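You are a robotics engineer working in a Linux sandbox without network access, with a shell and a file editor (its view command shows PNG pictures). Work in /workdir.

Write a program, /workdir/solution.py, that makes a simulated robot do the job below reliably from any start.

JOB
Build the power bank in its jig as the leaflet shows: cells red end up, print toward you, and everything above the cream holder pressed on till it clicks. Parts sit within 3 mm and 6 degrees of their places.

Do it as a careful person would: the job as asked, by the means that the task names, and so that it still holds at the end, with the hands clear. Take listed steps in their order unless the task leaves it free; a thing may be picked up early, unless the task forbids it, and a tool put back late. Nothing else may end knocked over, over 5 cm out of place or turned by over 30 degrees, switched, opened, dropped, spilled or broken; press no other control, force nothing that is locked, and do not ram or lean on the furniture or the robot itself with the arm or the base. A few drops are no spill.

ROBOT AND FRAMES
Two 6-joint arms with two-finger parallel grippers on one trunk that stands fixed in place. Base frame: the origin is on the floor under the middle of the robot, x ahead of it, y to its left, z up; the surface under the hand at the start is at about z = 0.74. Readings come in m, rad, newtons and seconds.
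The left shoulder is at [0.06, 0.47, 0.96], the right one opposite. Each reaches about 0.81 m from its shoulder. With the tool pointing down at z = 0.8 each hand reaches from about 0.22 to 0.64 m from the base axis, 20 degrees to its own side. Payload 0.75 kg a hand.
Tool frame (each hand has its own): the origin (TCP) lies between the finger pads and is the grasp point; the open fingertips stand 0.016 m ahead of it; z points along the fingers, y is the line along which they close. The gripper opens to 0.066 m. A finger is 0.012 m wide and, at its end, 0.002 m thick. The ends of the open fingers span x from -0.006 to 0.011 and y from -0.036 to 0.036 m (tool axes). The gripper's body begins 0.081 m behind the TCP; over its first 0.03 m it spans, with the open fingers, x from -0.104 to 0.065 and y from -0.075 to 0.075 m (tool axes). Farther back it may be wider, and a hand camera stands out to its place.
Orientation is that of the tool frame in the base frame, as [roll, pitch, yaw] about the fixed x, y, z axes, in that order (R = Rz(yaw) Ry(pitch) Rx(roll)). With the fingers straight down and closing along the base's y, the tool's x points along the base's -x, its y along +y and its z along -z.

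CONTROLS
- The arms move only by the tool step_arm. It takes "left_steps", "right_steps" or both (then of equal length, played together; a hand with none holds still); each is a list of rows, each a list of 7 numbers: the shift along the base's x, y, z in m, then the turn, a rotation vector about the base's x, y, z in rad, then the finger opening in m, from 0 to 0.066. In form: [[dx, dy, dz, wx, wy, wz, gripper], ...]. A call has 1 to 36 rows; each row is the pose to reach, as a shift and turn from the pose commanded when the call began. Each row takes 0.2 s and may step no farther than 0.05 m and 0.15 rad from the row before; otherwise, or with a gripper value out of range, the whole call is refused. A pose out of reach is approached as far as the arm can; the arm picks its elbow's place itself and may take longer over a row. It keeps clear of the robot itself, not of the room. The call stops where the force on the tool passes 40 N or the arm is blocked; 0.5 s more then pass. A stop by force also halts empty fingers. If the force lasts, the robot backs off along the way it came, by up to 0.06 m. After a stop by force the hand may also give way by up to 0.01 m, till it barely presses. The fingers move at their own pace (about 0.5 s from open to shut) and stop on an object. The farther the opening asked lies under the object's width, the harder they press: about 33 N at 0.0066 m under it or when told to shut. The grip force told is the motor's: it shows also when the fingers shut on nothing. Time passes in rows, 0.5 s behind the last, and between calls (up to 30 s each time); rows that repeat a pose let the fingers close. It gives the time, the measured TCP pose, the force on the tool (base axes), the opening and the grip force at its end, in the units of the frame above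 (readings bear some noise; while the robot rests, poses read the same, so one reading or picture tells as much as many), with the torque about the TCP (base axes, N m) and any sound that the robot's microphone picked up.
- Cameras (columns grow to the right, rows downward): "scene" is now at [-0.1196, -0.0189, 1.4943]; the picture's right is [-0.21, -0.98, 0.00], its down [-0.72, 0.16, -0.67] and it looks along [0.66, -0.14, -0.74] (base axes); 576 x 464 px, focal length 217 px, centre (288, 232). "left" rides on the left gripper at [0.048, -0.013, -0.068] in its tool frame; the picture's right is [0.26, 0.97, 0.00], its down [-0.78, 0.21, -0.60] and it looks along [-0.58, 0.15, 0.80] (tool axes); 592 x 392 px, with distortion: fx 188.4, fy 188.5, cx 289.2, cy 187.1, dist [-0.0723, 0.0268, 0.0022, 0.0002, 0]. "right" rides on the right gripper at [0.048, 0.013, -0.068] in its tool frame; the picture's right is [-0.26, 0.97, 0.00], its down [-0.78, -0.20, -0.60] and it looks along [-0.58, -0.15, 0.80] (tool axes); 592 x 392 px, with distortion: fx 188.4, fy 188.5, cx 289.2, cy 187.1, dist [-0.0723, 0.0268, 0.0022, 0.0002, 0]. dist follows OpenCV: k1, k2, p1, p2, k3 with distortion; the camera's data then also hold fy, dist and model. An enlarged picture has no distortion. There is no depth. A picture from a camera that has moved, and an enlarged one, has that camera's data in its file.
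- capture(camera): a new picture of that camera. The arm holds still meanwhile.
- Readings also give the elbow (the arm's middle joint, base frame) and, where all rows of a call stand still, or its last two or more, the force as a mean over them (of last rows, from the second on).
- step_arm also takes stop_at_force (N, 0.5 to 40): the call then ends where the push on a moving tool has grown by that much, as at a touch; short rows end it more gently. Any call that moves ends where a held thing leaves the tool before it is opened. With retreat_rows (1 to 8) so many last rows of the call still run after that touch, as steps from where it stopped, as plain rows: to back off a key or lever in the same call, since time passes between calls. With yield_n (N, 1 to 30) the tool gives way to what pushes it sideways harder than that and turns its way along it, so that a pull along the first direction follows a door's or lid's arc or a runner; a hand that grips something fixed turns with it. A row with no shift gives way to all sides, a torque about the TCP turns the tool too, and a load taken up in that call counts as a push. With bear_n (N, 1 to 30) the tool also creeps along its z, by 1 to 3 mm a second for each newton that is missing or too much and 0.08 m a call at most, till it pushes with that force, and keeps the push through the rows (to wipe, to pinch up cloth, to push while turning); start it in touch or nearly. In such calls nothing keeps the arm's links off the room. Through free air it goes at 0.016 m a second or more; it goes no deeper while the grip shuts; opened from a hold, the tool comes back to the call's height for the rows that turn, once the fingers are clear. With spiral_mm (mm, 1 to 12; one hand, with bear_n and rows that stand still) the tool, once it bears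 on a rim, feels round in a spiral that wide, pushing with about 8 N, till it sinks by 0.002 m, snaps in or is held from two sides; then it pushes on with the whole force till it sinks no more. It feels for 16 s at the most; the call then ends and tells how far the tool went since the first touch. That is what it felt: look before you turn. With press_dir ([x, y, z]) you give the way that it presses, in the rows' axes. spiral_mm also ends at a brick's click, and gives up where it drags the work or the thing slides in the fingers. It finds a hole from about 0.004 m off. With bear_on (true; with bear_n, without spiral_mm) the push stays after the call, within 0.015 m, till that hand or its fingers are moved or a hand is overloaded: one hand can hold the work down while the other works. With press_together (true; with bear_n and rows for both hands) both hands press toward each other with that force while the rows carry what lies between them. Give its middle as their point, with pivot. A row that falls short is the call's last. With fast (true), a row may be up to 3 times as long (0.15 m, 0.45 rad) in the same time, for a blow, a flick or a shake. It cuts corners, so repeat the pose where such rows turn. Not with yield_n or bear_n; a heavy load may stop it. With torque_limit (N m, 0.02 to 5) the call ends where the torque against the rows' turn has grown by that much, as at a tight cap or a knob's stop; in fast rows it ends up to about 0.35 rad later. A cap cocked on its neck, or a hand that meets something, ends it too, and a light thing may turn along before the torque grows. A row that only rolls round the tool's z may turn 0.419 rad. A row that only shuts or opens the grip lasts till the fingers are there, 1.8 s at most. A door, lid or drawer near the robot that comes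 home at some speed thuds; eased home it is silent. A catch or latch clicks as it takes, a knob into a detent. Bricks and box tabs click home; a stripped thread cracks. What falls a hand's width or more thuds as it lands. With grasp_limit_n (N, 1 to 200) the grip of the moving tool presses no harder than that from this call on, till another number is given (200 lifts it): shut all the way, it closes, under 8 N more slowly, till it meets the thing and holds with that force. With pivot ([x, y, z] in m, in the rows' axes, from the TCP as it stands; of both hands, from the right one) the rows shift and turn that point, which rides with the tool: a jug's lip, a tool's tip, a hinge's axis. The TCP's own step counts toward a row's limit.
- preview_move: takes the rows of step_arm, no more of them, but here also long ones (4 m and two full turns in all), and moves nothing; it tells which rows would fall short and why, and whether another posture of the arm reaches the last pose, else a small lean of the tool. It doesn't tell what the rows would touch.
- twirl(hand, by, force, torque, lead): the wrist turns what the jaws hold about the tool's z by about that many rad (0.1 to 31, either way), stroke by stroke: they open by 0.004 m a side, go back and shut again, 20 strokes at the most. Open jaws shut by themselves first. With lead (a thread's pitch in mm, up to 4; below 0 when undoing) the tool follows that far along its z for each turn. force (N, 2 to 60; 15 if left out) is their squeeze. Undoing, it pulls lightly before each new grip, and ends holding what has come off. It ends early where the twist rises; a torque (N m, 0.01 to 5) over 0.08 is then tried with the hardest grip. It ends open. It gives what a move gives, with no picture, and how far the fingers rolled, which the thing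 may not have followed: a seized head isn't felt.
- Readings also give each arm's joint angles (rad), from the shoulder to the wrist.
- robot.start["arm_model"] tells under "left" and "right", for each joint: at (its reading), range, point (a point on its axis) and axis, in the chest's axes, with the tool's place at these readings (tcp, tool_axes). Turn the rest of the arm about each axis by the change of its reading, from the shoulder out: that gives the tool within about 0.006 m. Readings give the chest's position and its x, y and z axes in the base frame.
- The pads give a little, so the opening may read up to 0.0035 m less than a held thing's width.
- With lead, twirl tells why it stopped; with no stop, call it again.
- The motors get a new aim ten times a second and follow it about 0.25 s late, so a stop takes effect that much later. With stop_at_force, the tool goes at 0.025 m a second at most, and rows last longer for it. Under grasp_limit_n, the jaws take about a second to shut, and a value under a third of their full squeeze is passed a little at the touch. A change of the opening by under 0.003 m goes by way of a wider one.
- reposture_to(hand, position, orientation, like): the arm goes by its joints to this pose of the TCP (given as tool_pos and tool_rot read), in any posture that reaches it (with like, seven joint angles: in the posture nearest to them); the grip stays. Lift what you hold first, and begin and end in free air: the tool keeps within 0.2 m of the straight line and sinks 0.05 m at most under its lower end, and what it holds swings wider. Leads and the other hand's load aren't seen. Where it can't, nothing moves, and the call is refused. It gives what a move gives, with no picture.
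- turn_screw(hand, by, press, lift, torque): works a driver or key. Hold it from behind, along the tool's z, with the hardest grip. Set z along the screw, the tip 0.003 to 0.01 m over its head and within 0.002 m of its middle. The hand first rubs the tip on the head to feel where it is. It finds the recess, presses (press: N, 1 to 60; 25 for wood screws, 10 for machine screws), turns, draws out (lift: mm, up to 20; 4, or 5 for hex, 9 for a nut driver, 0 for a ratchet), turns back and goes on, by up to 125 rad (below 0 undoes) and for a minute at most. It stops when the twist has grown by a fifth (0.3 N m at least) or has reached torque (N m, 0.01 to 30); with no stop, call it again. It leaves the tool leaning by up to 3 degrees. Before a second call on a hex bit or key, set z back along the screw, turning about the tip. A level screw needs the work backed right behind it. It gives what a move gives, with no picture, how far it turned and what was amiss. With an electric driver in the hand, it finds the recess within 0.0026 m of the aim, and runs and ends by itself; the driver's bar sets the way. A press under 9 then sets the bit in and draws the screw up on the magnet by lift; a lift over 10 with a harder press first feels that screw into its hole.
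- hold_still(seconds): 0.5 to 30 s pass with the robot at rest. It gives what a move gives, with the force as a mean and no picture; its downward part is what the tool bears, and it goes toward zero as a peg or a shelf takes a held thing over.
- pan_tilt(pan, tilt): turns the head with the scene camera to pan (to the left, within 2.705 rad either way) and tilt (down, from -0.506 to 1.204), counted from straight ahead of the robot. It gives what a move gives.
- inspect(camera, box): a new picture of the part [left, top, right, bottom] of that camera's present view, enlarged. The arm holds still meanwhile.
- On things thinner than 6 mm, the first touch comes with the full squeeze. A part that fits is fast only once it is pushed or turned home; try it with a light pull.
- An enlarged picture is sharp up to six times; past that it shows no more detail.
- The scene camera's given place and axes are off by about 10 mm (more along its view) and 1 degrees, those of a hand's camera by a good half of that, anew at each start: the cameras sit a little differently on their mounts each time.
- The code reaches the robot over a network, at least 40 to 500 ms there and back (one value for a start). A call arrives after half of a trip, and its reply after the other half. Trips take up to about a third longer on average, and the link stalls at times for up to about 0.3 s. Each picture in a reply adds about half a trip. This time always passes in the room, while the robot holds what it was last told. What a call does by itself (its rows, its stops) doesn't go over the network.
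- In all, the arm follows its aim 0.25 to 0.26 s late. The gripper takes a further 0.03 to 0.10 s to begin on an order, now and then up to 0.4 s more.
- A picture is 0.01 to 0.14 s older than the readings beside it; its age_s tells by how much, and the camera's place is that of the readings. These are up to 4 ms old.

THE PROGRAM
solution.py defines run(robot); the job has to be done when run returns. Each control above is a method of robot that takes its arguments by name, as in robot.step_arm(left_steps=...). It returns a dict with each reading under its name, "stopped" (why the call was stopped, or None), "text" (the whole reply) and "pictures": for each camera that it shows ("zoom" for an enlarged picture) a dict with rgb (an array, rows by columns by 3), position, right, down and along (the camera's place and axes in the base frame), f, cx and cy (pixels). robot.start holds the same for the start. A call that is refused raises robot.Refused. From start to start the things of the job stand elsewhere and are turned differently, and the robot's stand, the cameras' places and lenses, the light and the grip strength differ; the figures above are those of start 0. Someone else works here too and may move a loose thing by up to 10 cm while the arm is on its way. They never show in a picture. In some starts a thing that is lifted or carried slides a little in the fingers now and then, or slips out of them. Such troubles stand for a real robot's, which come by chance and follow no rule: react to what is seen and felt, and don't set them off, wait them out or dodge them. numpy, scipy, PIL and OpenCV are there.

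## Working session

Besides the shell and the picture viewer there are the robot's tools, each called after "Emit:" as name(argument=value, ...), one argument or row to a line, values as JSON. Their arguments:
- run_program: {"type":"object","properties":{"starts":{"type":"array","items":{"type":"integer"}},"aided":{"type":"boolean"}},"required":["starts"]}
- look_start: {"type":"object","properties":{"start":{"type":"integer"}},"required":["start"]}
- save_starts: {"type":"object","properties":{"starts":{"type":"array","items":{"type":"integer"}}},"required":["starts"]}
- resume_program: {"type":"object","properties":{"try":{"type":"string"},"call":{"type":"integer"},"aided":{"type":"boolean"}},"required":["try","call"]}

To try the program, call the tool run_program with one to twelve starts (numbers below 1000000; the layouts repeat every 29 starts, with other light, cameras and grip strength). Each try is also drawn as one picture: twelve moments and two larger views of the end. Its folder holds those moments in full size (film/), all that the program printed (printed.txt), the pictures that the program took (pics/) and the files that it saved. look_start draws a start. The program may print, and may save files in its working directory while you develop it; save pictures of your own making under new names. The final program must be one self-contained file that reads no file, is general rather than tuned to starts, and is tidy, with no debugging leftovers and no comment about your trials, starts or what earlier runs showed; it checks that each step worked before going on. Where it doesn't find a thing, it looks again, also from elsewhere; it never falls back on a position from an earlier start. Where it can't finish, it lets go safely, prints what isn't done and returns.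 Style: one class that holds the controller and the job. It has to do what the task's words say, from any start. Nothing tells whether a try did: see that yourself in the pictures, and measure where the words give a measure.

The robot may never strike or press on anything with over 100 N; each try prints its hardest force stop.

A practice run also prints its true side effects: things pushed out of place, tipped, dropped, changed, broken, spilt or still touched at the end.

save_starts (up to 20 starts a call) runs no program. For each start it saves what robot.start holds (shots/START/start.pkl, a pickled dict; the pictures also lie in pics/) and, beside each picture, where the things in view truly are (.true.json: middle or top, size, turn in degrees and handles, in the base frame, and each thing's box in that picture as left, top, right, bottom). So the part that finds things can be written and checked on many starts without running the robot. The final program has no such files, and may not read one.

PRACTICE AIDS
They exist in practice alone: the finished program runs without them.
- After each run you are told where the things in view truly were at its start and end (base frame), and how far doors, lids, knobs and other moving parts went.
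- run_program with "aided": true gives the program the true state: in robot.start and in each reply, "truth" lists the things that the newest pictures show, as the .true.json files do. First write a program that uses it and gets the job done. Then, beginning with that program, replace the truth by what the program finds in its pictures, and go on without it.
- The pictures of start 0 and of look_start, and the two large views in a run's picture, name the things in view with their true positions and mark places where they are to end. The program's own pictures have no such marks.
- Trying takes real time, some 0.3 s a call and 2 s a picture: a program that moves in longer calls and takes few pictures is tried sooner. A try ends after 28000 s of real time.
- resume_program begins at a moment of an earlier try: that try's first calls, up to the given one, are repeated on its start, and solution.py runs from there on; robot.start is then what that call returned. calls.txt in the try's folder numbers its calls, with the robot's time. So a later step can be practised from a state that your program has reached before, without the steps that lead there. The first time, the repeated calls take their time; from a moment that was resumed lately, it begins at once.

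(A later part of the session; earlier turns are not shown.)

Emit:
run_program(
  starts=[0,1,3,4,7],
)

```text
start 0: the program ran to its end; ended at 659 s after 488 calls; force stops 1, the hardest at 48 N; side effects: none; picture: runs/027_start0/film.png
truly, at the start (base frame, m): teal battery cell middle [0.448, 0.295, 0.78], turned 90.0 degrees; teal battery cell middle [0.448, 0.243, 0.78], turned 130.0 degrees; teal battery cell middle [0.448, 0.191, 0.78], turned 170.0 degrees; teal battery cell middle [0.374, 0.163, 0.772], turned 9.0 degrees; teal battery cell middle [0.546, 0.315, 0.78], turned -15.0 degrees; teal battery cell middle [0.513, 0.243, 0.78], turned -70.0 degrees; teal battery cell middle [0.513, 0.191, 0.78], turned -30.0 degrees; teal battery cell middle [0.513, 0.139, 0.78], turned 10.0 degrees; cream cell holder middle [0.653, 0.305, 0.762], turned 123.0 degrees; red contact rail middle [0.599, 0.088, 0.76], turned -146.0 degrees; red contact rail middle [0.41, 0.046, 0.754], turned 97.0 degrees; green charge board middle [0.5, 0.022, 0.76], turned -90.0 degrees; white charge display middle [0.501, -0.138, 0.756], turned 88.0 degrees; grey case shell middle [0.594, -0.244, 0.792], turned 44.0 degrees; black case lid middle [0.376, -0.318, 0.755], turned 83.0 degrees; orange button cap middle [0.453, -0.2, 0.755], turned -141.0 degrees
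truly, at the end (base frame, m): teal battery cell middle [0.447, 0.294, 0.78], turned 90.0 degrees; teal battery cell middle [0.447, 0.242, 0.78], turned 130.0 degrees; teal battery cell middle [0.447, 0.19, 0.78], turned 170.0 degrees; teal battery cell middle [0.374, 0.163, 0.772], turned 9.0 degrees; teal battery cell middle [0.545, 0.314, 0.78], turned -15.0 degrees; teal battery cell middle [0.512, 0.242, 0.78], turned -70.0 degrees; teal battery cell middle [0.512, 0.19, 0.78], turned -30.0 degrees; teal battery cell middle [0.512, 0.138, 0.78], turned 10.0 degrees; cream cell holder middle [0.622, -0.065, 0.812], turned -90.0 degrees; red contact rail middle [0.6, -0.065, 0.816], turned -90.0 degrees; red contact rail middle [0.69, -0.093, 0.754], turned 86.0 degrees; green charge board middle [0.622, -0.065, 0.827], turned -92.0 degrees; white charge display middle [0.5, -0.139, 0.756], turned 88.0 degrees; grey case shell middle [0.593, -0.245, 0.792], turned 44.0 degrees; black case lid middle [0.375, -0.318, 0.755], turned 84.0 degrees; orange button cap middle [0.452, -0.201, 0.755], turned -141.0 degrees
15.5] 0.007
   398 far 0.85/304 [ 0.1 -0.5 -0.3] [16.  1. -2.] sd [0.1 0.2 0.6] [6. 7. 2.]
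   400 near 0.79/366 [ 0.  -0.3 -0. ] [-1. -0.  1.] sd [0.1 0.2 0.4] [4. 5. 2.]
   402 at  [ 0.2 -1.2 -0.3] [-3. -3. -1.] 
   opening 6.0 for 7.0
   405 in hand 0.77/266 [ 0.1 -0.  -0.2] [-16.  -1.   4.] sd [0.1 0.2 0.4] [5. 7. 3.]
  move right pass 7.9
Snag: the hands find no place to meet.
   409 down  [-1.6 -0.5  0.2] [-1.  5.  1.] 
   examined board 1.32 [-0.7  0.  -0.1 -6.1 -1.1  3.1] tilt 0
  chart [1.1 4.8]
  pick right 8.0 [ 3.   0.  15.5] 0.007
   422 far 0.86/304 [ 0.2 -1.1  0.1] [ 8.  5. -1.] sd [0.1 0.2 0.6] [5. 7. 2.]
   424 near 0.79/351 [-0.   0.2  0.1] [-1. -1. -1.] sd [0.1 0.2 0.4] [4. 5. 2.]
   425 at  [0.8 0.9 0.6] [ 1. -0.  1.] 
   opening 6.0 for 7.0
   428 in hand 0.80/247 [-0.3 -0.7  0.3] [21. -4. 10.] sd [0.1 0.2 0.4] [5. 6. 2.]
  move right pass 7.9
   435 in hand 0.81/260 [0.1 0.2 0.4] [-4.  5. -3.] sd [0.4 0.3 0.2] [3. 6. 6.]
   441 far 0.76/104 [-1.3 -1.2 -0.7] [ 3. 12.  2.] sd [0.5 0.3 0.1] [ 4.  8. 10.]
   443 near 0.74/99 [-0.1 -0.3 -0.1] [-1. -2. -4.] sd [0.4 0.2 0.1] [3. 6. 7.]
   449 at  [-11.    2.9   0.5] [ 3.  6. 43.] 
   opening 3.1 for 7.0
   453 in hand 0.68/78 [-1.4  0.9 -1.4] [10. 51. -7.] sd [0.6 0.4 0.1] [ 7. 12. 20.]
  move left pass 4.6
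   459 in hand 0.79/79 [ 0.1 -0.2  2.3] [14. 46.  3.] sd [0.4 0.2 0.3] [ 8.  9. 12.]
   463 far 0.87/393 [-1.  -0.7  1.6] [  2. -33.  -6.] sd [0.6 0.1 0.2] [2. 9. 5.]
   465 near 0.86/373 [-0.   0.  -0.1] [-1. -1.  0.] sd [0.4 0.1 0.1] [2. 6. 4.]
   467 at  [ 0.7 -0.4  0.5] [-1.  0.  0.] 
   opening 53.3 for 54.4
   471 in hand 0.87/339 [ 0.2 -0.   1.2] [ 81. -16. -28.] sd [0.4 0.1 0.1] [2. 6. 4.]
  move right seat 3.3
REFUSED reposture_to it found no way there; nothing moved
   477 stack right 0.73/182 [ 1.9 -1.9 -0.3] [ 1.  1. -3.] sd [0.3 0.2 0.4] [3. 4. 2.]
   477   thing 0.66/328 [-0.2 -0.5 -0.8] [ -3.  16. -52.] sd [0.2 0.3 0.5] [8. 8. 5.]
   peck 0 [0. 0.] 0.6 [-2.3  0.1 11.5] [ 0.7 -0.1  3.7] [-19.  -6.   2.] [9.8, 11.3, -4.6] 
  SOUND 480 heard snap
   sunk [1.8 0.9 2.9] [ 6. -1.  2.] [-0.6, -0.4, 4.7] 
    F 6 [ 0.2 -2.1 -2.4] [-1.5, -3.0, 13.7]
    F 12 [-1.4 -4.4 -5.2] [4.9, 0.2, 19.9]
  STOPPED 483 stopped in row 4 (right hand): the force on the tool passed its limit at 48 N (the readings are from after the stop); the commanded pose is now the measured one
Snag: the board slipped out of the fingers.









































calls 486 pics 119 real 947 s cpu 84

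start 1: the program ran to its end; ended at 880 s after 543 calls; force stops 2, the hardest at 40 N; side effects: bank holder is still touched; picture: runs/027_start1/film.png
truly, at the start (base frame, m): teal battery cell middle [0.415, 0.4, 0.772], turned -140.0 degrees; teal battery cell middle [0.448, 0.243, 0.78], turned 130.0 degrees; teal battery cell middle [0.448, 0.191, 0.78], turned 170.0 degrees; teal battery cell middle [0.417, -0.076, 0.78], turned -45.0 degrees; teal battery cell middle [0.527, 0.346, 0.772], turned 31.0 degrees; teal battery cell middle [0.513, 0.243, 0.78], turned -70.0 degrees; teal battery cell middle [0.513, 0.191, 0.78], turned -30.0 degrees; teal battery cell middle [0.553, 0.113, 0.78], turned 40.0 degrees; cream cell holder middle [0.65, 0.296, 0.763], turned -165.0 degrees; red contact rail middle [0.376, 0.223, 0.75], turned 45.0 degrees; red contact rail middle [0.535, 0.025, 0.754], turned -108.0 degrees; green charge board middle [0.407, -0.142, 0.759], turned 176.0 degrees; white charge display middle [0.692, -0.215, 0.756], turned -153.0 degrees; grey case shell middle [0.524, -0.305, 0.792], turned 53.0 degrees; black case lid middle [0.638, -0.45, 0.759], turned -14.0 degrees; orange button cap middle [0.394, -0.314, 0.747], turned 145.0 degrees
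truly, at the end (base frame, m): teal battery cell middle [0.415, 0.4, 0.772], turned -140.0 degrees; teal battery cell middle [0.447, 0.242, 0.78], turned 130.0 degrees; teal battery cell middle [0.447, 0.19, 0.78], turned 170.0 degrees; teal battery cell middle [0.416, -0.077, 0.78], turned -45.0 degrees; teal battery cell middle [0.527, 0.346, 0.772], turned 31.0 degrees; teal battery cell middle [0.512, 0.242, 0.78], turned -70.0 degrees; teal battery cell middle [0.512, 0.19, 0.78], turned -30.0 degrees; teal battery cell middle [0.552, 0.112, 0.78], turned 39.0 degrees; cream cell holder middle [0.312, -0.489, 1.108], turned 82.0 degrees; red contact rail middle [0.69, -0.059, 0.754], turned -97.0 degrees; red contact rail middle [0.569, -0.061, 0.76], turned -91.0 degrees; green charge board middle [0.3, -0.487, 1.114], turned 82.0 degrees; white charge display middle [0.691, -0.216, 0.756], turned -153.0 degrees; grey case shell middle [0.523, -0.306, 0.792], turned 53.0 degrees; black case lid middle [0.637, -0.451, 0.759], turned -14.0 degrees; orange button cap middle [0.394, -0.314, 0.747], turned 145.0 degrees
69.   10.] 0.19 board
     right green 0.58 [  13. -217.   10.] 0.46 board
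     right green 0.50 [ -14. -176.   10.] 0.37 board
     right green 0.61 [247. -69.  10.] 0.87 board
     right green 0.58 [229.   1.  10.] 0.93 board
     right green 0.53 [223.  49.  10.] 0.44 board
     right green 0.35 [233.  96.  10.] 0.26 board
     right green 0.63 [143. -76.  10.] 0.21 board
     right green 0.63 [ 254. -270.   10.] 0.48 board
     right green 0.59 [ 219. -217.   10.] 0.49 board
     right green 0.53 [ 196. -175.   10.] 0.37 board
     right green 0.62 [412. -71.  10.] 0.52 board
     right green 0.59 [415.   0.  10.] 0.54 board
     right green 0.52 [425.  48.  10.] 0.64 board
     right green 0.41 [440.  94.  10.] 0.50 board
     right green 0.62 [ 410. -277.   10.] 0.44 board
     right green 0.59 [ 415. -207.   10.] 0.40 board
     right green 0.51 [ 426. -159.   10.] 0.37 board
     right green 0.40 [444. -82.  10.] 0.43 board
     left green 0.15 [-413.  -99.   10.] 0.00 
     left green 0.12 [-466. -214.   10.] 0.00 
Snag: no board is to be seen.
     right green 0.60 [ 48. -65.  10.] 0.56 board
     right green 0.56 [23. 14. 10.] 0.62 board
     right green 0.48 [21. 62. 10.] 0.45 board
     right green 0.39 [ 60. -18.  10.] 0.57 board
     right green 0.63 [-52. -89.  10.] 0.43 board
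     right green 0.59 [  58. -270.   10.] 0.18 board
     right green 0.57 [   5. -200.   10.] 0.50 board
     right green 0.46 [  48. -223.   10.] 0.28 board
     right green 0.62 [248. -66.  10.] 0.99 board
     right green 0.59 [232.   8.  10.] 0.94 board
     right green 0.50 [232.  57.  10.] 0.83 board
     right green 0.37 [240. 105.  10.] 0.26 board
     right green 0.62 [ 254. -268.   10.] 0.48 board
     right green 0.61 [149. -86.  10.] 0.33 board
     right green 0.59 [ 210. -205.   10.] 0.48 board
     right green 0.46 [ 194. -160.   10.] 0.34 board
     right green 0.62 [409. -67.  10.] 0.50 board
     right green 0.58 [425.   1.  10.] 0.51 board
     right green 0.51 [443.  46.  10.] 0.49 board
     right green 0.39 [468.  87.  10.] 0.36 board
     right green 0.62 [ 403. -275.   10.] 0.41 board
     right green 0.59 [ 423. -208.   10.] 0.41 board
     right green 0.53 [482. -74.  10.] 0.38 board
     right green 0.51 [ 444. -165.   10.] 0.39 board
     left green 0.17 [-413.  -97.   10.] 0.03 board
     left green 0.06 [-466. -209.   10.] 0.00 
Snag: no board is to be seen.









































calls 541 pics 155 real 1472 s cpu 154

start 3: the program ran to its end; ended at 261 s after 138 calls; force stops 0; side effects: none; picture: runs/027_start3/film.png
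truly, at the start (base frame, m): teal battery cell middle [0.491, 0.349, 0.772], turned 113.0 degrees; teal battery cell middle [0.448, 0.243, 0.78], turned 130.0 degrees; teal battery cell middle [0.385, 0.272, 0.772], turned 67.0 degrees; teal battery cell middle [0.362, 0.106, 0.772], turned -93.0 degrees; teal battery cell middle [0.549, 0.263, 0.78], turned 97.0 degrees; teal battery cell middle [0.513, 0.243, 0.78], turned -70.0 degrees; teal battery cell middle [0.513, 0.191, 0.78], turned -30.0 degrees; teal battery cell middle [0.534, 0.093, 0.78], turned -49.0 degrees; cream cell holder middle [0.608, 0.27, 0.763], turned -90.0 degrees; red contact rail middle [0.706, -0.143, 0.754], turned -73.0 degrees; red contact rail middle [0.513, -0.003, 0.754], turned 99.0 degrees; green charge board middle [0.384, -0.081, 0.753], turned -179.0 degrees; white charge display middle [0.535, -0.376, 0.756], turned 94.0 degrees; grey case shell middle [0.546, -0.214, 0.792], turned 28.0 degrees; black case lid middle [0.533, -0.494, 0.756], turned -89.0 degrees; orange button cap middle [0.377, -0.17, 0.747], turned -121.0 degrees
truly, at the end (base frame, m): teal battery cell middle [0.491, 0.349, 0.772], turned 113.0 degrees; teal battery cell middle [0.448, 0.243, 0.78], turned 130.0 degrees; teal battery cell middle [0.385, 0.272, 0.772], turned 67.0 degrees; teal battery cell middle [0.362, 0.106, 0.772], turned -93.0 degrees; teal battery cell middle [0.549, 0.263, 0.78], turned 97.0 degrees; teal battery cell middle [0.513, 0.243, 0.78], turned -70.0 degrees; teal battery cell middle [0.513, 0.191, 0.78], turned -30.0 degrees; teal battery cell middle [0.534, 0.093, 0.78], turned -50.0 degrees; cream cell holder middle [0.623, -0.066, 0.812], turned -90.0 degrees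; red contact rail middle [0.706, -0.143, 0.754], turned -73.0 degrees; red contact rail middle [0.513, -0.003, 0.754], turned 99.0 degrees; green charge board middle [0.384, -0.081, 0.753], turned -179.0 degrees; white charge display middle [0.535, -0.376, 0.756], turned 94.0 degrees; grey case shell middle [0.546, -0.214, 0.792], turned 28.0 degrees; black case lid middle [0.533, -0.494, 0.756], turned -89.0 degrees; orange button cap middle [0.377, -0.17, 0.747], turned -121.0 degrees
0 board
     left white 0.39 [ -82. -180.   10.] 1.21 plug
     left white 0.22 [   8. -244.   10.] 0.73 plug
     left white 0.07 [   9. -234.   10.] 0.54 plug
     right white 0.62 [696. 114.  10.] 1.30 plug
     right white 0.61 [696. 131.  10.] 1.27 plug
   examined holder 1.75 [   1.3   -3.1    2.9   10.7   -5.6 3135.5] tilt 0
  chart [0.7 6.3]
  pick left 7.0 [ 0.   0.  12.5] 0.039799999999999995
   65 far 0.92/413 [ 0.  -1.3  1.7] [-1. -2. -2.] sd [0.  0.1 0.3] [5. 4. 1.]
   67 near 0.92/388 [ 0.1 -0.  -0. ] [ 0. -0.  1.] sd [0.1 0.1 0.2] [4. 3. 1.]
   73 at  [ 0.5 -0.9  0.2] [ 2. -2.  0.] 
   opening 38.5 for 39.8
   76 in hand 0.91/332 [ 1.1 -0.1 -0.9] [-2.  5.  1.] sd [0.1 0.1 0.2] [4. 3. 1.]
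  move left rest 6.3
   83 down  [-1.1 -0.1  0.3] [-1.  2. -0.] 
  pick right 3.2 [ 0.    -0.707 12.793] 0.039799999999999995
   89 far 0.95/367 [-1.3  0.4 -0.4] [5. 8. 2.] sd [0.1 0.1 0.3] [3. 4. 2.]
   91 near 0.92/352 [ 0.2  0.1 -0.2] [-2. -1. -3.] sd [0.1 0.1 0.2] [3. 4. 2.]
   94 at  [-0.   0.1  0.1] [-4.  4. -3.] 
   opening 38.6 for 39.8
   97 in hand 0.92/300 [-0.1  0.1  0.2] [ 0. -1.  1.] sd [0.1 0.1 0.2] [3. 5. 2.]
  move right seat 1.2
REFUSED reposture_to it found no way there; nothing moved
   101 stack right 0.00/0 [0. 0. 0.] [0. 0. 0.] sd [1.2 1.2 1.2] [5. 5. 5.]
   101   thing 0.91/300 [-0.2  0.1  0. ] [1. 2. 0.] sd [0.7 0.7 0.7] [6. 5. 5.]
   peck 0 [0. 0.] 1.6 [-2.1  1.  20.6] [-2.2  0.3  1.8] [-6. -1. -4.] [-11.6, -10.8, 2.0] 
   sunk [-1.6 -0.6 -1. ] [ 7. -2.  3.] [5.6, 7.1, 5.5] 
   110 stack right 0.61/68 [ 1.4 -1.4 -0.2] [ 5.  2. -4.] sd [0.2 0.2 0.8] [3. 4. 2.]
   110   thing 0.93/339 [ 0.3  0.7 -0.6] [-2. -4.  4.] sd [0.2 0.2 0.8] [5. 5. 3.]
   seated [ 0.3  0.7 -0.6 -2.3 -3.9  4. ]
== rail [ 0. 22. 57.] call 110 real 240
   examined rail 1.30 [ -0.6   0.4   1.3 -62.9 -23.5  -9.8] tilt 95
  chart [11.9 14.9]
  pick right inf [44.  0. 16.] 0.012
Snag: there is no way to take the rail.
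   examined rail 1.46 [  0.    0.1  -0.7 -38.5 -25.8 -11.9] tilt 92
  chart [11.9 14.9]
  pick right inf [44.  0. 16.] 0.012
Snag: there is no way to take the rail.
   examined rail 1.46 [ 0.1  0.2 -0.3 -2.6 -1.9 -0.3] tilt 92
  chart [11.9 14.9]
  pick right inf [44.  0. 16.] 0.012
Snag: there is no way to take the rail.
   examined rail 1.46 [-0.  -0.7  0.5 -1.9  2.6  2.3] tilt 92
  chart [11.9 14.9]
  pick right inf [44.  0. 16.] 0.012
Snag: there is no way to take the rail.









































calls 137 pics 55 real 352 s cpu 65

start 4: the program ran to its end; ended at 266 s after 153 calls; force stops 0; side effects: bank rail is still touched; picture: runs/027_start4/film.png
truly, at the start (base frame, m): teal battery cell middle [0.458, 0.326, 0.78], turned -139.0 degrees; teal battery cell middle [0.448, 0.243, 0.78], turned 130.0 degrees; teal battery cell middle [0.448, 0.191, 0.78], turned 170.0 degrees; teal battery cell middle [0.332, 0.131, 0.772], turned 120.0 degrees; teal battery cell middle [0.546, 0.315, 0.78], turned -75.0 degrees; teal battery cell middle [0.701, 0.275, 0.78], turned 11.0 degrees; teal battery cell middle [0.513, 0.191, 0.78], turned -30.0 degrees; teal battery cell middle [0.559, 0.136, 0.78], turned -28.0 degrees; cream cell holder middle [0.608, 0.27, 0.763], turned -90.0 degrees; red contact rail middle [0.511, 0.002, 0.754], turned 75.0 degrees; red contact rail middle [0.549, -0.014, 0.754], turned 90.0 degrees; green charge board middle [0.364, -0.071, 0.752], turned -98.0 degrees; white charge display middle [0.35, -0.263, 0.748], turned -1.0 degrees; grey case shell middle [0.583, -0.23, 0.792], turned -77.0 degrees; black case lid middle [0.495, -0.388, 0.759], turned -46.0 degrees; white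 dust plug middle [0.524, -0.113, 0.758], turned -32.0 degrees
truly, at the end (base frame, m): teal battery cell middle [0.458, 0.326, 0.78], turned -139.0 degrees; teal battery cell middle [0.448, 0.243, 0.78], turned 130.0 degrees; teal battery cell middle [0.448, 0.191, 0.78], turned 170.0 degrees; teal battery cell middle [0.332, 0.131, 0.772], turned 120.0 degrees; teal battery cell middle [0.546, 0.315, 0.78], turned -75.0 degrees; teal battery cell middle [0.701, 0.275, 0.78], turned 11.0 degrees; teal battery cell middle [0.513, 0.191, 0.78], turned -30.0 degrees; teal battery cell middle [0.559, 0.136, 0.78], turned -28.0 degrees; cream cell holder middle [0.623, -0.064, 0.812], turned 90.0 degrees; red contact rail middle [0.289, 0.039, 0.858], turned 63.0 degrees; red contact rail middle [0.549, -0.014, 0.754], turned 90.0 degrees; green charge board middle [0.364, -0.071, 0.752], turned -98.0 degrees; white charge display middle [0.35, -0.263, 0.748], turned -1.0 degrees; grey case shell middle [0.583, -0.23, 0.792], turned -77.0 degrees; black case lid middle [0.495, -0.388, 0.759], turned -46.0 degrees; white dust plug middle [0.524, -0.113, 0.758], turned -32.0 degrees
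[-3.  0. -1.] sd [0.1 0.1 0.3] [6. 4. 2.]
   72 near 0.91/354 [-0.2  0.1  0.2] [-0. -1.  1.] sd [0.1 0.1 0.2] [4. 3. 2.]
   75 at  [ 0.2  0.4 -0.3] [ 0. -1.  6.] 
   opening 12.7 for 13.9
   78 in hand 0.90/260 [ 0.2 -0.9 -1.6] [ 3.  2. -2.] sd [0.1 0.1 0.2] [5. 3. 2.]
  move left rest 6.1
   83 down  [ 2.  -0.3  1. ] [  2. -10.  -4.] 
  pick right 3.0 [ 0.    -0.707 12.793] 0.039799999999999995
   89 far 0.94/376 [ 0.9 -0.7  0.6] [-4.  8. -0.] sd [0.1 0.1 0.3] [3. 4. 2.]
   91 near 0.96/346 [ 0.   0.1 -0. ] [-0. -0. -1.] sd [0.1 0.1 0.2] [3. 4. 1.]
   96 at  [ 0.4 -1.3 -0.1] [2. 3. 3.] 
   opening 39.1 for 39.8
   99 in hand 0.92/316 [-0.3 -0.1  0. ] [-1.  1.  3.] sd [0.1 0.1 0.2] [3. 5. 2.]
  move right seat 1.0
REFUSED reposture_to it found no way there; nothing moved
REFUSED reposture_to it found no way there; nothing moved
   103 stack right 0.00/0 [0. 0. 0.] [0. 0. 0.] sd [1.2 1.2 1.2] [5. 5. 5.]
   103   thing 0.90/316 [ 0.1  0.2 -0. ] [ 0.  1. -1.] sd [0.7 0.7 0.7] [6. 5. 5.]
   peck 0 [0. 0.] 1.0 [-2.5 -0.2 17.1] [0.1 0.9 5.7] [-0.  3.  2.] [-10.7, -10.5, 1.7] 
   sunk [2.1 0.8 1.9] [7. 4. 2.] [3.0, 1.7, 2.3] 
   112 stack right 0.51/43 [-0.8 -0.3 -0. ] [-2. -0. -1.] sd [0.3 0.2 1. ] [4. 5. 3.]
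   112   thing 0.94/346 [-0.2 -0.3 -1.5] [ 2.  2. -0.] sd [0.2 0.2 1. ] [6. 6. 3.]
   seated [-0.2 -0.3 -0.5  2.5  1.6 -0.1]
== rail [ 0. 22. 57.] call 112 real 254
   examined rail 1.32 [ 0.3  1.1 -1.1 -9.7 34.9 20.9] tilt 95
  chart [ 8.9 11.9]
  pick right 35.0 [14.    -1.732 16.7  ] 0.0088
   123 far 0.70/148 [ 1.3 -3.3  6. ] [-61. -54. -34.] sd [0.8 0.1 0.7] [9. 8. 2.]
   125 near 0.69/133 [-0.5  0.2 -0.6] [14. -1.  2.] sd [0.6 0.1 0.5] [8. 7. 2.]
   132 at  [-0.6 -1.4 -1.2] [-9. -7.  7.] 
   opening 7.5 for 8.8
   135 in hand 0.68/104 [-2.  -0.2  2.3] [ 26. -13. -25.] sd [0.4 0.1 0.4] [13.  7.  2.]
  move right pass 16.4
   138 in hand 0.69/105 [-0.1 -0.1 -0.2] [-17.   4.  11.] sd [0.5 0.2 0.3] [12.  9.  9.]
   141 far 0.81/183 [ 0.   0.7 -1.4] [-31.   5. -25.] sd [0.6 0.2 0.5] [9. 6. 3.]
   143 near 0.81/189 [-0.  -0.   0.1] [-4.  3.  2.] sd [0.4 0.1 0.4] [6. 4. 2.]
   145 at  [-0.3 -0.5  0.7] [-1.  1. -1.] 
   opening 11.0 for 12.0
   149 in hand 0.78/189 [-0.1 -0.4 -0.1] [-4. -4. -7.] sd [0.4 0.2 0.4] [8. 5. 3.]
  move left pass 12.0
Snag: the hands find no place to meet.
EXC Snag("out of the left arm's reach") come_to:1368 <- set_down:1440 <- rest:1454 <- free_hands:1842 <- step:1856 <- exp:1933 <- develop:1903
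calls 151 pics 52 real 348 s cpu 45

start 7: the program ran to its end; ended at 731 s after 536 calls; force stops 0; side effects: none; picture: runs/027_start7/film.png
truly, at the start (base frame, m): teal battery cell middle [0.411, 0.348, 0.772], turned -6.0 degrees; teal battery cell middle [0.448, 0.243, 0.78], turned 130.0 degrees; teal battery cell middle [0.448, 0.191, 0.78], turned 170.0 degrees; teal battery cell middle [0.396, 0.124, 0.772], turned 116.0 degrees; teal battery cell middle [0.513, 0.295, 0.78], turned -110.0 degrees; teal battery cell middle [0.675, 0.261, 0.78], turned 55.0 degrees; teal battery cell middle [0.513, 0.191, 0.78], turned -30.0 degrees; teal battery cell middle [0.513, 0.139, 0.78], turned 10.0 degrees; cream cell holder middle [0.608, 0.27, 0.763], turned -90.0 degrees; red contact rail middle [0.416, 0.043, 0.754], turned 72.0 degrees; red contact rail middle [0.597, 0.36, 0.75], turned -9.0 degrees; green charge board middle [0.498, 0.017, 0.76], turned -90.0 degrees; white charge display middle [0.524, -0.144, 0.756], turned 14.0 degrees; grey case shell middle [0.628, -0.235, 0.792], turned -90.0 degrees; black case lid middle [0.48, -0.345, 0.759], turned 155.0 degrees; orange button cap middle [0.505, -0.104, 0.755], turned 153.0 degrees
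truly, at the end (base frame, m): teal battery cell middle [0.411, 0.348, 0.772], turned -6.0 degrees; teal battery cell middle [0.447, 0.243, 0.78], turned 130.0 degrees; teal battery cell middle [0.447, 0.191, 0.78], turned 170.0 degrees; teal battery cell middle [0.396, 0.124, 0.772], turned 116.0 degrees; teal battery cell middle [0.512, 0.295, 0.78], turned -110.0 degrees; teal battery cell middle [0.674, 0.261, 0.78], turned 55.0 degrees; teal battery cell middle [0.512, 0.191, 0.78], turned -30.0 degrees; teal battery cell middle [0.512, 0.139, 0.78], turned 10.0 degrees; cream cell holder middle [0.584, -0.05, 0.774], turned 133.0 degrees; red contact rail middle [0.526, -0.111, 0.754], turned -62.0 degrees; red contact rail middle [0.599, -0.036, 0.777], turned -47.0 degrees; green charge board middle [0.28, 0.028, 0.751], turned -78.0 degrees; white charge display middle [0.519, -0.139, 0.755], turned 35.0 degrees; grey case shell middle [0.628, -0.242, 0.792], turned -86.0 degrees; black case lid middle [0.48, -0.345, 0.759], turned 155.0 degrees; orange button cap middle [0.505, -0.104, 0.755], turned 153.0 degrees
8 in hand 0.72/217 [ 0.3 -0.4 -0.4] [12. -1.  2.] sd [0.2 0.2 0.6] [8. 8. 3.]
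  move right pass 7.7
REFUSED reposture_to it found no way there; nothing moved
REFUSED reposture_to it found no way there; nothing moved
   405 in hand 0.79/218 [-0.5  0.  -0.4] [ 2. -8.  3.] sd [0.6 0.2 0.2] [4. 8. 7.]
   408 far 0.78/85 [-1.7  1.9 -1.1] [ 10. -14.  -3.] sd [0.5 0.3 0.2] [ 4. 10. 10.]
   410 near 0.74/85 [-0.   0.2  0.1] [-1. -2. -2.] sd [0.4 0.2 0.1] [3. 7. 6.]
   415 at  [-8.   3.9 -0.2] [ 7.  1. 34.] 
   opening 0.1 for 7.0
Snag: the fingers missed the board.
   426 down  [-1.8 -0.3  0.9] [2. 3. 4.] 
   examined board 1.29 [-1.8 -0.5 -0.7  0.1 -5.2 -9.4] tilt 0
  chart [0.9 4.6]
  pick right 7.9 [ 2.482  0.    15.568] 0.007
   441 far 0.73/307 [ 2.3 -0.6 -0.2] [ 7.  7. -4.] sd [0.1 0.2 0.7] [9. 5. 2.]
   443 near 0.71/342 [ 0.1 -0.2  0. ] [-1. -1. -1.] sd [0.1 0.1 0.5] [7. 4. 2.]
   445 at  [-0.1 -0.1 -1.1] [-1. -2. -0.] 
   opening 6.6 for 7.0
   448 in hand 0.74/226 [ 0.2 -0.1  0.2] [ -9.  -3. -15.] sd [0.1 0.2 0.5] [9. 7. 3.]
  move right pass 7.7
   452 in hand 0.79/229 [-0.6 -0.1 -0.4] [-5. -9. -1.] sd [0.5 0.3 0.2] [5. 6. 7.]
   456 far 0.79/84 [-2.   0.7  1.9] [ -8.  10. -17.] sd [0.5 0.3 0.1] [5. 7. 8.]
   458 near 0.73/87 [-0.1  0.4 -0.5] [ 1. -0.  7.] sd [0.3 0.2 0.1] [4. 5. 7.]
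   464 at  [-8.2  0.1  1.3] [10. -6. 48.] 
   opening 0.1 for 7.0
Snag: the fingers missed the board.
   473 down  [-1.6  0.8  1.9] [4. 6. 0.] 
REFUSED reposture_to it found no way there; nothing moved
REFUSED reposture_to it found no way there; nothing moved
   examined board 1.29 [ -2.2  -0.5  -1.   -3.9  -0.9 -17.6] tilt 0
  chart [0.9 4.6]
  pick right 7.9 [ 2.482  0.    15.568] 0.007
   493 far 0.71/314 [ 1.7 -0.7 -0.3] [10.  2. -7.] sd [0.1 0.2 0.7] [9. 6. 2.]
   495 near 0.71/345 [-0.2 -0.2  0.3] [ 0. -0.  1.] sd [0.1 0.1 0.5] [7. 5. 2.]
   496 at  [-0.2 -0.4  0.2] [ -3.   2. -11.] 
   opening 6.6 for 7.0
   499 in hand 0.72/223 [ 0.7  0.1 -0.3] [-24.  -0. -11.] sd [0.2 0.2 0.6] [9. 7. 3.]
  move right pass 7.7
   503 in hand 0.73/215 [ 0.2 -0.6  0.2] [32. -0.  8.] sd [0.6 0.2 0.2] [4. 8. 8.]
   506 far 0.82/87 [-1.  -1.4  0.7] [ 10.  41. -10.] sd [0.5 0.2 0.1] [3. 8. 7.]
   508 near 0.83/80 [0.2 0.3 0.1] [ 3.  1. -1.] sd [0.4 0.2 0.1] [3. 6. 6.]
   514 at  [-7.1 -4.8 -0.8] [-0.  9. 39.] 
   opening 0.0 for 7.0
Snag: the fingers missed the board.
   525 down  [-3.7 -0.9 -0.7] [2. 8. 7.] 









































calls 531 pics 130 real 1133 s cpu 103
```

```bash
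cd /workdir/runs; sed -n 1,150p 027_start0/printed.txt | cut -c1-170
```

```text
0.72 [-0.048 -0.625 -0.748]
right 0.96 8 0.51
left 0.96 8 0.6
== holder [ 0.  0. 56.] call 46 real 83
     scene slate 0.83 [186.  14.  10.] 1.39 shell
     scene cream 0.37 [-354.   33.   10.] 1.27 holder
     scene teal 0.43 [-315. -160.   10.] 1.45 cell
     scene teal 0.42 [-314.  -95.   10.] 1.45 cell
     scene teal 0.42 [-261. -161.   10.] 1.43 cell
     scene teal 0.41 [-385.  -66.   10.] 1.37 cell
     scene teal 0.40 [-260.  -95.   10.] 1.43 cell
     scene teal 0.40 [-367. -162.   10.] 1.36 cell
     scene teal 0.39 [-208.  -94.   10.] 1.44 cell
     scene teal 0.31 [-226. -249.   10.] 1.35 cell
     scene red 0.25 [-156.  -14.   10.] 1.49 rail
     scene red 0.23 [-112. -209.   10.] 1.51 rail
     scene green 0.27 [ -96. -127.   10.] 1.03 board
     scene green 0.18 [ -48. -120.   10.] 1.04 board
     scene green 0.10 [-139. -106.   10.] 0.95 board
     scene green 0.08 [ -66. -165.   10.] 1.03 board
     scene black 0.60 [ 257. -256.   10.] 1.57 lid
     scene orange 0.78 [ 136. -170.   10.] 1.51 button
     scene white 0.87 [  99. -302.   10.] 1.21 plug
     scene white 0.78 [-154.  -91.   10.] 1.46 plug
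     scene white 0.77 [693. -81.  10.] 1.09 plug
     scene white 0.77 [693. -33.  10.] 1.08 plug
     scene white 0.77 [272. -46.  10.] 1.30 plug
     scene white 0.76 [693. -14.  10.] 1.07 plug
     right white 0.75 [  98. -301.   10.] 1.39 plug
     right green 0.29 [ -79. -123.   10.] 1.30 board
     right white 0.08 [ -39. -210.   10.] 0.00 
     right white 0.08 [ -62. -210.   10.] 0.00 
     right white 0.08 [ -50. -210.   10.] 0.00 
     right white 0.07 [ -29. -211.   10.] 0.00 
     right white 0.93 [  74. -125.   10.] 1.12 display
   examined holder 1.64 [ 1.3 -3.3  3.9 -3.7 -0.8 -0.9] tilt 9
  chart [0.6 6.3]
  pick left 7.8 [ 0.5    0.    12.634] 0.013900000000000001
   68 far 0.94/406 [ 0.7 -1.7  2.4] [-2.  0.  1.] sd [0.2 0.1 0.2] [3. 3. 2.]
   70 near 0.90/374 [-0.1  0.4 -0.1] [-0. -1. -0.] sd [0.1 0.1 0.1] [3. 2. 2.]
   72 at  [-0.5  0.5  0.4] [ 5. -4.  0.] 
   opening 12.9 for 13.9
   75 in hand 0.87/311 [-0.4 -0.1  0.4] [-2. -0.  2.] sd [0.1 0.1 0.1] [3. 3. 2.]
  move left rest 6.2
   79 down  [1.7 0.4 0.4] [-1. -8.  2.] 
  pick right 3.1 [ 0.    -0.707 12.793] 0.039799999999999995
   85 far 0.93/371 [ 0.4  0.7 -0.5] [-2.  6.  2.] sd [0.1 0.1 0.3] [4. 4. 2.]
   87 near 0.96/346 [-0.1  0.   0. ] [-0.  1. -0.] sd [0.1 0.1 0.2] [3. 3. 1.]
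   91 at  [ 0.1 -0.1 -0.3] [-2. -4.  1.] 
   opening 39.2 for 39.8
   94 in hand 0.92/311 [-0.2 -0.1  0.4] [1. 1. 2.] sd [0.1 0.1 0.2] [4. 4. 2.]
  move right seat 1.1
REFUSED reposture_to it found no way there; nothing moved
   98 stack right 0.00/0 [0. 0. 0.] [0. 0. 0.] sd [1.2 1.2 1.2] [5. 5. 5.]
   98   thing 0.90/309 [-0.1 -0.3 -0.6] [-29.   4.   1.] sd [0.7 0.7 0.7] [6. 5. 5.]
   peck 0 [0. 0.] 0.8 [-2.1 -0.4 16.7] [ 1.3 -0.2  5.7] [5. 1. 2.] [-1.1, 1.0, 0.5] 
   sunk [ 1.4 -0.4  1.4] [ 2. -0. -0.] [-13.3, -10.4, 5.6] 
   105 stack right 0.58/41 [-0.5 -0.  -0.3] [-1. -1. -1.] sd [0.3 0.2 1. ] [3. 5. 3.]
   105   thing 0.92/347 [-0.5 -0.3 -0.3] [6. 1. 1.] sd [0.2 0.2 1. ] [5. 5. 3.]
   seated [-0.5 -0.3  0.   6.1  1.4  1.4]
== rail [ 0. 22. 57.] call 105 real 201
   examined rail 1.52 [ -1.1   1.6  -3.9 283.7  30.9 -22. ] tilt 76
  chart [ 9.8 12.8]
  pick left 14.5 [40.482 -1.932 16.7  ] 0.0088
   118 far 0.72/110 [-1.1 -1.8  2.1] [-103.  -29.   -8.] sd [0.2 0.1 0.8] [ 9. 26.  4.]
   120 near 0.61/113 [-0.2 -0.1 -0.2] [ -5. -26.  -1.] sd [0.2 0.1 0.5] [ 9. 18.  2.]
   124 at  [0.8 0.3 0.4] [ 7. -3. -5.] 
   opening 7.7 for 8.8
   127 in hand 0.79/93 [-0.3  1.  -1.2] [15. 15. 10.] sd [0.1 0.1 0.5] [11. 10.  2.]
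  move left pass 13.7
   130 in hand 0.83/95 [ 0.6  0.3 -0.6] [-20.  -8.  -7.] sd [0.2 0.1 0.5] [ 9. 11.  2.]
   133 far 0.85/75 [ 2.2 -0.9  0.4] [ 6.  9. 10.] sd [0.7 0.6 0.6] [25. 11. 11.]
   135 near 0.90/67 [0.6 0.3 0.2] [-2. -1.  5.] sd [0.5 0.4 0.5] [23. 10.  9.]
   138 at  [-0.   0.  -1.1] [-6. -3. -1.] 
   opening 11.0 for 12.0
   142 in hand 0.85/60 [-0.1  1.3  0.2] [-12.  -7.  27.] sd [0.4 0.5 0.6] [29. 12. 13.]
  move right seat 8.8
   147 stack right 0.87/279 [ 0.5  1.1 -0.1] [-2. -0. -3.] sd [0.2 0.2 0.3] [4. 3. 2.]
   147   thing 0.79/64 [ 0.4  1.8 -1.9] [  3. -27. -34.] sd [0.3 0.3 0.5] [14.  6.  3.]
   peck 0 [0. 0.] 5.0 [ 1.7 -1.  15.9] [ 0.4 -0.6  1.1] [-1.  8.  3.] [-14.6, -5.8, 3.6] 
   sunk [ 1.8 -0.9 -1.6] [4. 2. 2.] [10.3, 3.2, 2.2] 
    F 6 [ 1.4 -1.9 -4.8] [9.5, 6.3, 8.5]
    F 12 [  5.7  -2.  -10.3] [9.9, 8.5, 11.7]
    F 18 [ 11.6  -1.5 -13. ] [-7.8, 1.5, 17.5]
    F 24 [ 24.1   0.8 -17.5] [13.9, 12.0, 29.4]
   161 stack right 0.37/292 [ 0.7 -0.2  2.7] [-2.  1. -4.] sd [0.4 0.3 0.4] [5. 4. 3.]
   161   thing 0.85/80 [-1.1  0.5 -7.1] [-81.  -3. -24.] sd [0.6 0.6 1.3] [23. 10.  6.]
   seated [ -1.1   0.5  -7.1 -81.5  -3.3 -23.9]
   press tilt 33 roll 0 touch [-0.8  1.2 -1.7]
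    F 6 [-0.1  0.3 -0.7] [-2.3, -2.8, 7.2]
    F 12 [ 4.9  0.9 -2.7] [4.5, 0.7, 12.7]
    F 18 [ 17.   -0.1 -17.1] [-2.7, -4.7, 14.8]
    F 24 [ 17.2  -0.3 -17.6] [13.5, 4.2, 16.8]
    F 30 [ 17.6  -0.5 -18. ] [9.5, 2.0, 21.5]
   174 stack right 0.31/207 [-1.2  0.8  1. ] [-1.  0. -1.] sd [0.3 0.4 0.3] [5. 3. 4.]
   174   thing 0.26/117 [ 0.5  0.4 -4.2] [-22. -24.  -3.] sd [0.6 0.6 1.2] [21. 12. 18.]
   seated [0. 0. 0. 0. 0. 0.]
   press tilt 49 roll 0 touch [ 0.9 -0.7 -6.7]
    F 6 [ 0.3 -1.5 -5.4] [0.2, 0.4, 6.9]
    F 12 [ 0.8 -2.  -5.6] [2.6, 1.3, 10.5]
    F 18 [ 1.7 -2.1 -5.6] [11.8, 7.8, 15.7]
    F 24 [ 2.2 -2.6 -5.6] [22.3, 14.7, 19.8]
    F 30 [ 2.5 -3.8 -5.4] [12.9, 8.7, 25.8]
   186 stack right 0.85/179 [ 0.8 -2.2  0.9] [-2. -1. -0.] sd [0.2 0.3 0.2] [3. 2. 2.]
   186   thing 0.38/85 [ -2.   -0.1 -11.5] [-14.   7.  14.] sd [0.3 0.5 0.4] [13.  9. 15.]
   seated [0. 0. 0. 0. 0. 0.]
   press tilt 33 roll 0 touch [ 0.7 -0.8 -4.2]
    F 6 [  1.   -5.3 -11.9] [-7.5, -5.8, 4.2]
    F 12 [  1.1  -5.5 -12.4] [-3.6, -3.5, 6.7]
    F 18 [  1.3  -5.7 -12.7] [8.5, 4.4, 12.5]
    F 24 [  1.8  -6.3 -12.9] [16.1, 9.8, 16.7]
    F 30 [  2.2  -6.7 -13.2] [11.3, 4.5, 21.2]
   203 stack right 0.88/208 [ 0.8  0.7 -0.1] [-1. -0.  5.] sd [0.2 0.3 0.2] [3. 2. 2.]
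   203   thing 0.30/121 [ 0.1  0.3 -2.1] [ -2. -15. -21.] sd [0.4 0.5 0.4] [18. 10. 14.]
   seated [0. 0. 0. 0. 0. 0.]
   press tilt 41 roll 0 touch [ 0.   0.2 -2.6]
    F 6 [  1.6  -3.5 -11.6] [10.2, 8.1, 5.6]
    F 12 [  2.2  -5.4 -11.2] [-0.5, 0.9, 8.3]
    F 18 [  2.   -5.5 -11.3] [8.1, 6.4, 12.1]
    F 24 [  2.1  -6.1 -11.2] [10.2, 7.6, 17.5]
    F 30 [  2.2  -6.6 -11.1] [9.0, 5.4, 22.6]
   218 stack right 0.90/207 [ 0.5 -0.6 -0.1] [-1.  0. -3.] sd [0.1 0.3 0.2] [3. 2. 2.]
   218   thing 0.37/89 [-0.5 -0.8 -9.1] [ 2. 11. 13.] sd [0.4 0.6 0.4] [15. 10. 16.]
   seated [0. 0. 0. 0. 0. 0.]
== rail [  0. -22.  57.] call 218 real 411
   examined rail 1.61 [-0.2 -1.9  1.1 -6.6 13.6  1.4] tilt 2
  chart [3.1 6.1]
  pick right inf [44.  0. 16.] 0.012
Snag: there is no way to take the rail.
   examined rail 1.70 [  0.1  -0.5   0.8 -16.   21.9   1. ] tilt 1
  chart [3.1 6.1]
  pick right inf [44.  0. 16.] 0.012
Snag: there is no way to take the rail.
   examined rail 1.69 [  0.2  -0.6   0.3  11.5 -25.4  -3. ] tilt 2
  chart [3.1 6.1]
  pick right 31.3 [-42.591   0.174  16.591] 0.012
   242 far 0.86/101 [ 0.2 -1.2  2.4] [-23.  12.  -4.] sd [0.7 1.  0.4] [ 9. 14.  1.]
   244 near 0.89/95 [-0.2  0.2 -0.9] [-1.  2.  1.] sd [0.4 0.7 0.2] [7. 9. 1.]
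   248 at  [ 1.1 -0.4 -0.6] [ 4. -0.  2.] 
   opening 10.9 for 12.0
   251 in hand 0.88/66 [-0.8  2.   1. ] [-41. -12.   2.] sd [0.5 0.7 0.2] [4. 6. 4.]
  move right seat 7.1
   255 stack right 0.75/272 [ 1.5 -1.4  0.5] [-3. -1. -1.] sd [0.4 0.2 0.2] [2. 2. 2.]
   255   thing 0.77/74 [-0.1 -0.4 -0.4] [-1. -2.  5.] sd [0.6 0.2 0.2] [7. 3. 5.]
   peck 0 [0. 0.] 2.9 [-3.6  1.   6.9] [1.  1.2 1.4] [3. 6. 1.] [-14.3, -6.0, 4.1] 
  SOUND 261 heard snap
   sunk [0.7 1.2 1.3] [-0.  5. -0.] [-10.1, -5.2, 2.5] 
   264 stack right 0.83/183 [-0.2  0.   0.2] [-2. -1. -4.] sd [0.4 0.2 0.2] [2. 2. 2.]
   264   thing 0.82/85 [-0.  -0.1  0.4] [ 2. -1.  7.] sd [0.6 0.3 0.2] [13.  3.  2.]
   seated [-0.  -0.1  0.4  2.3 -0.7  6.6]
```

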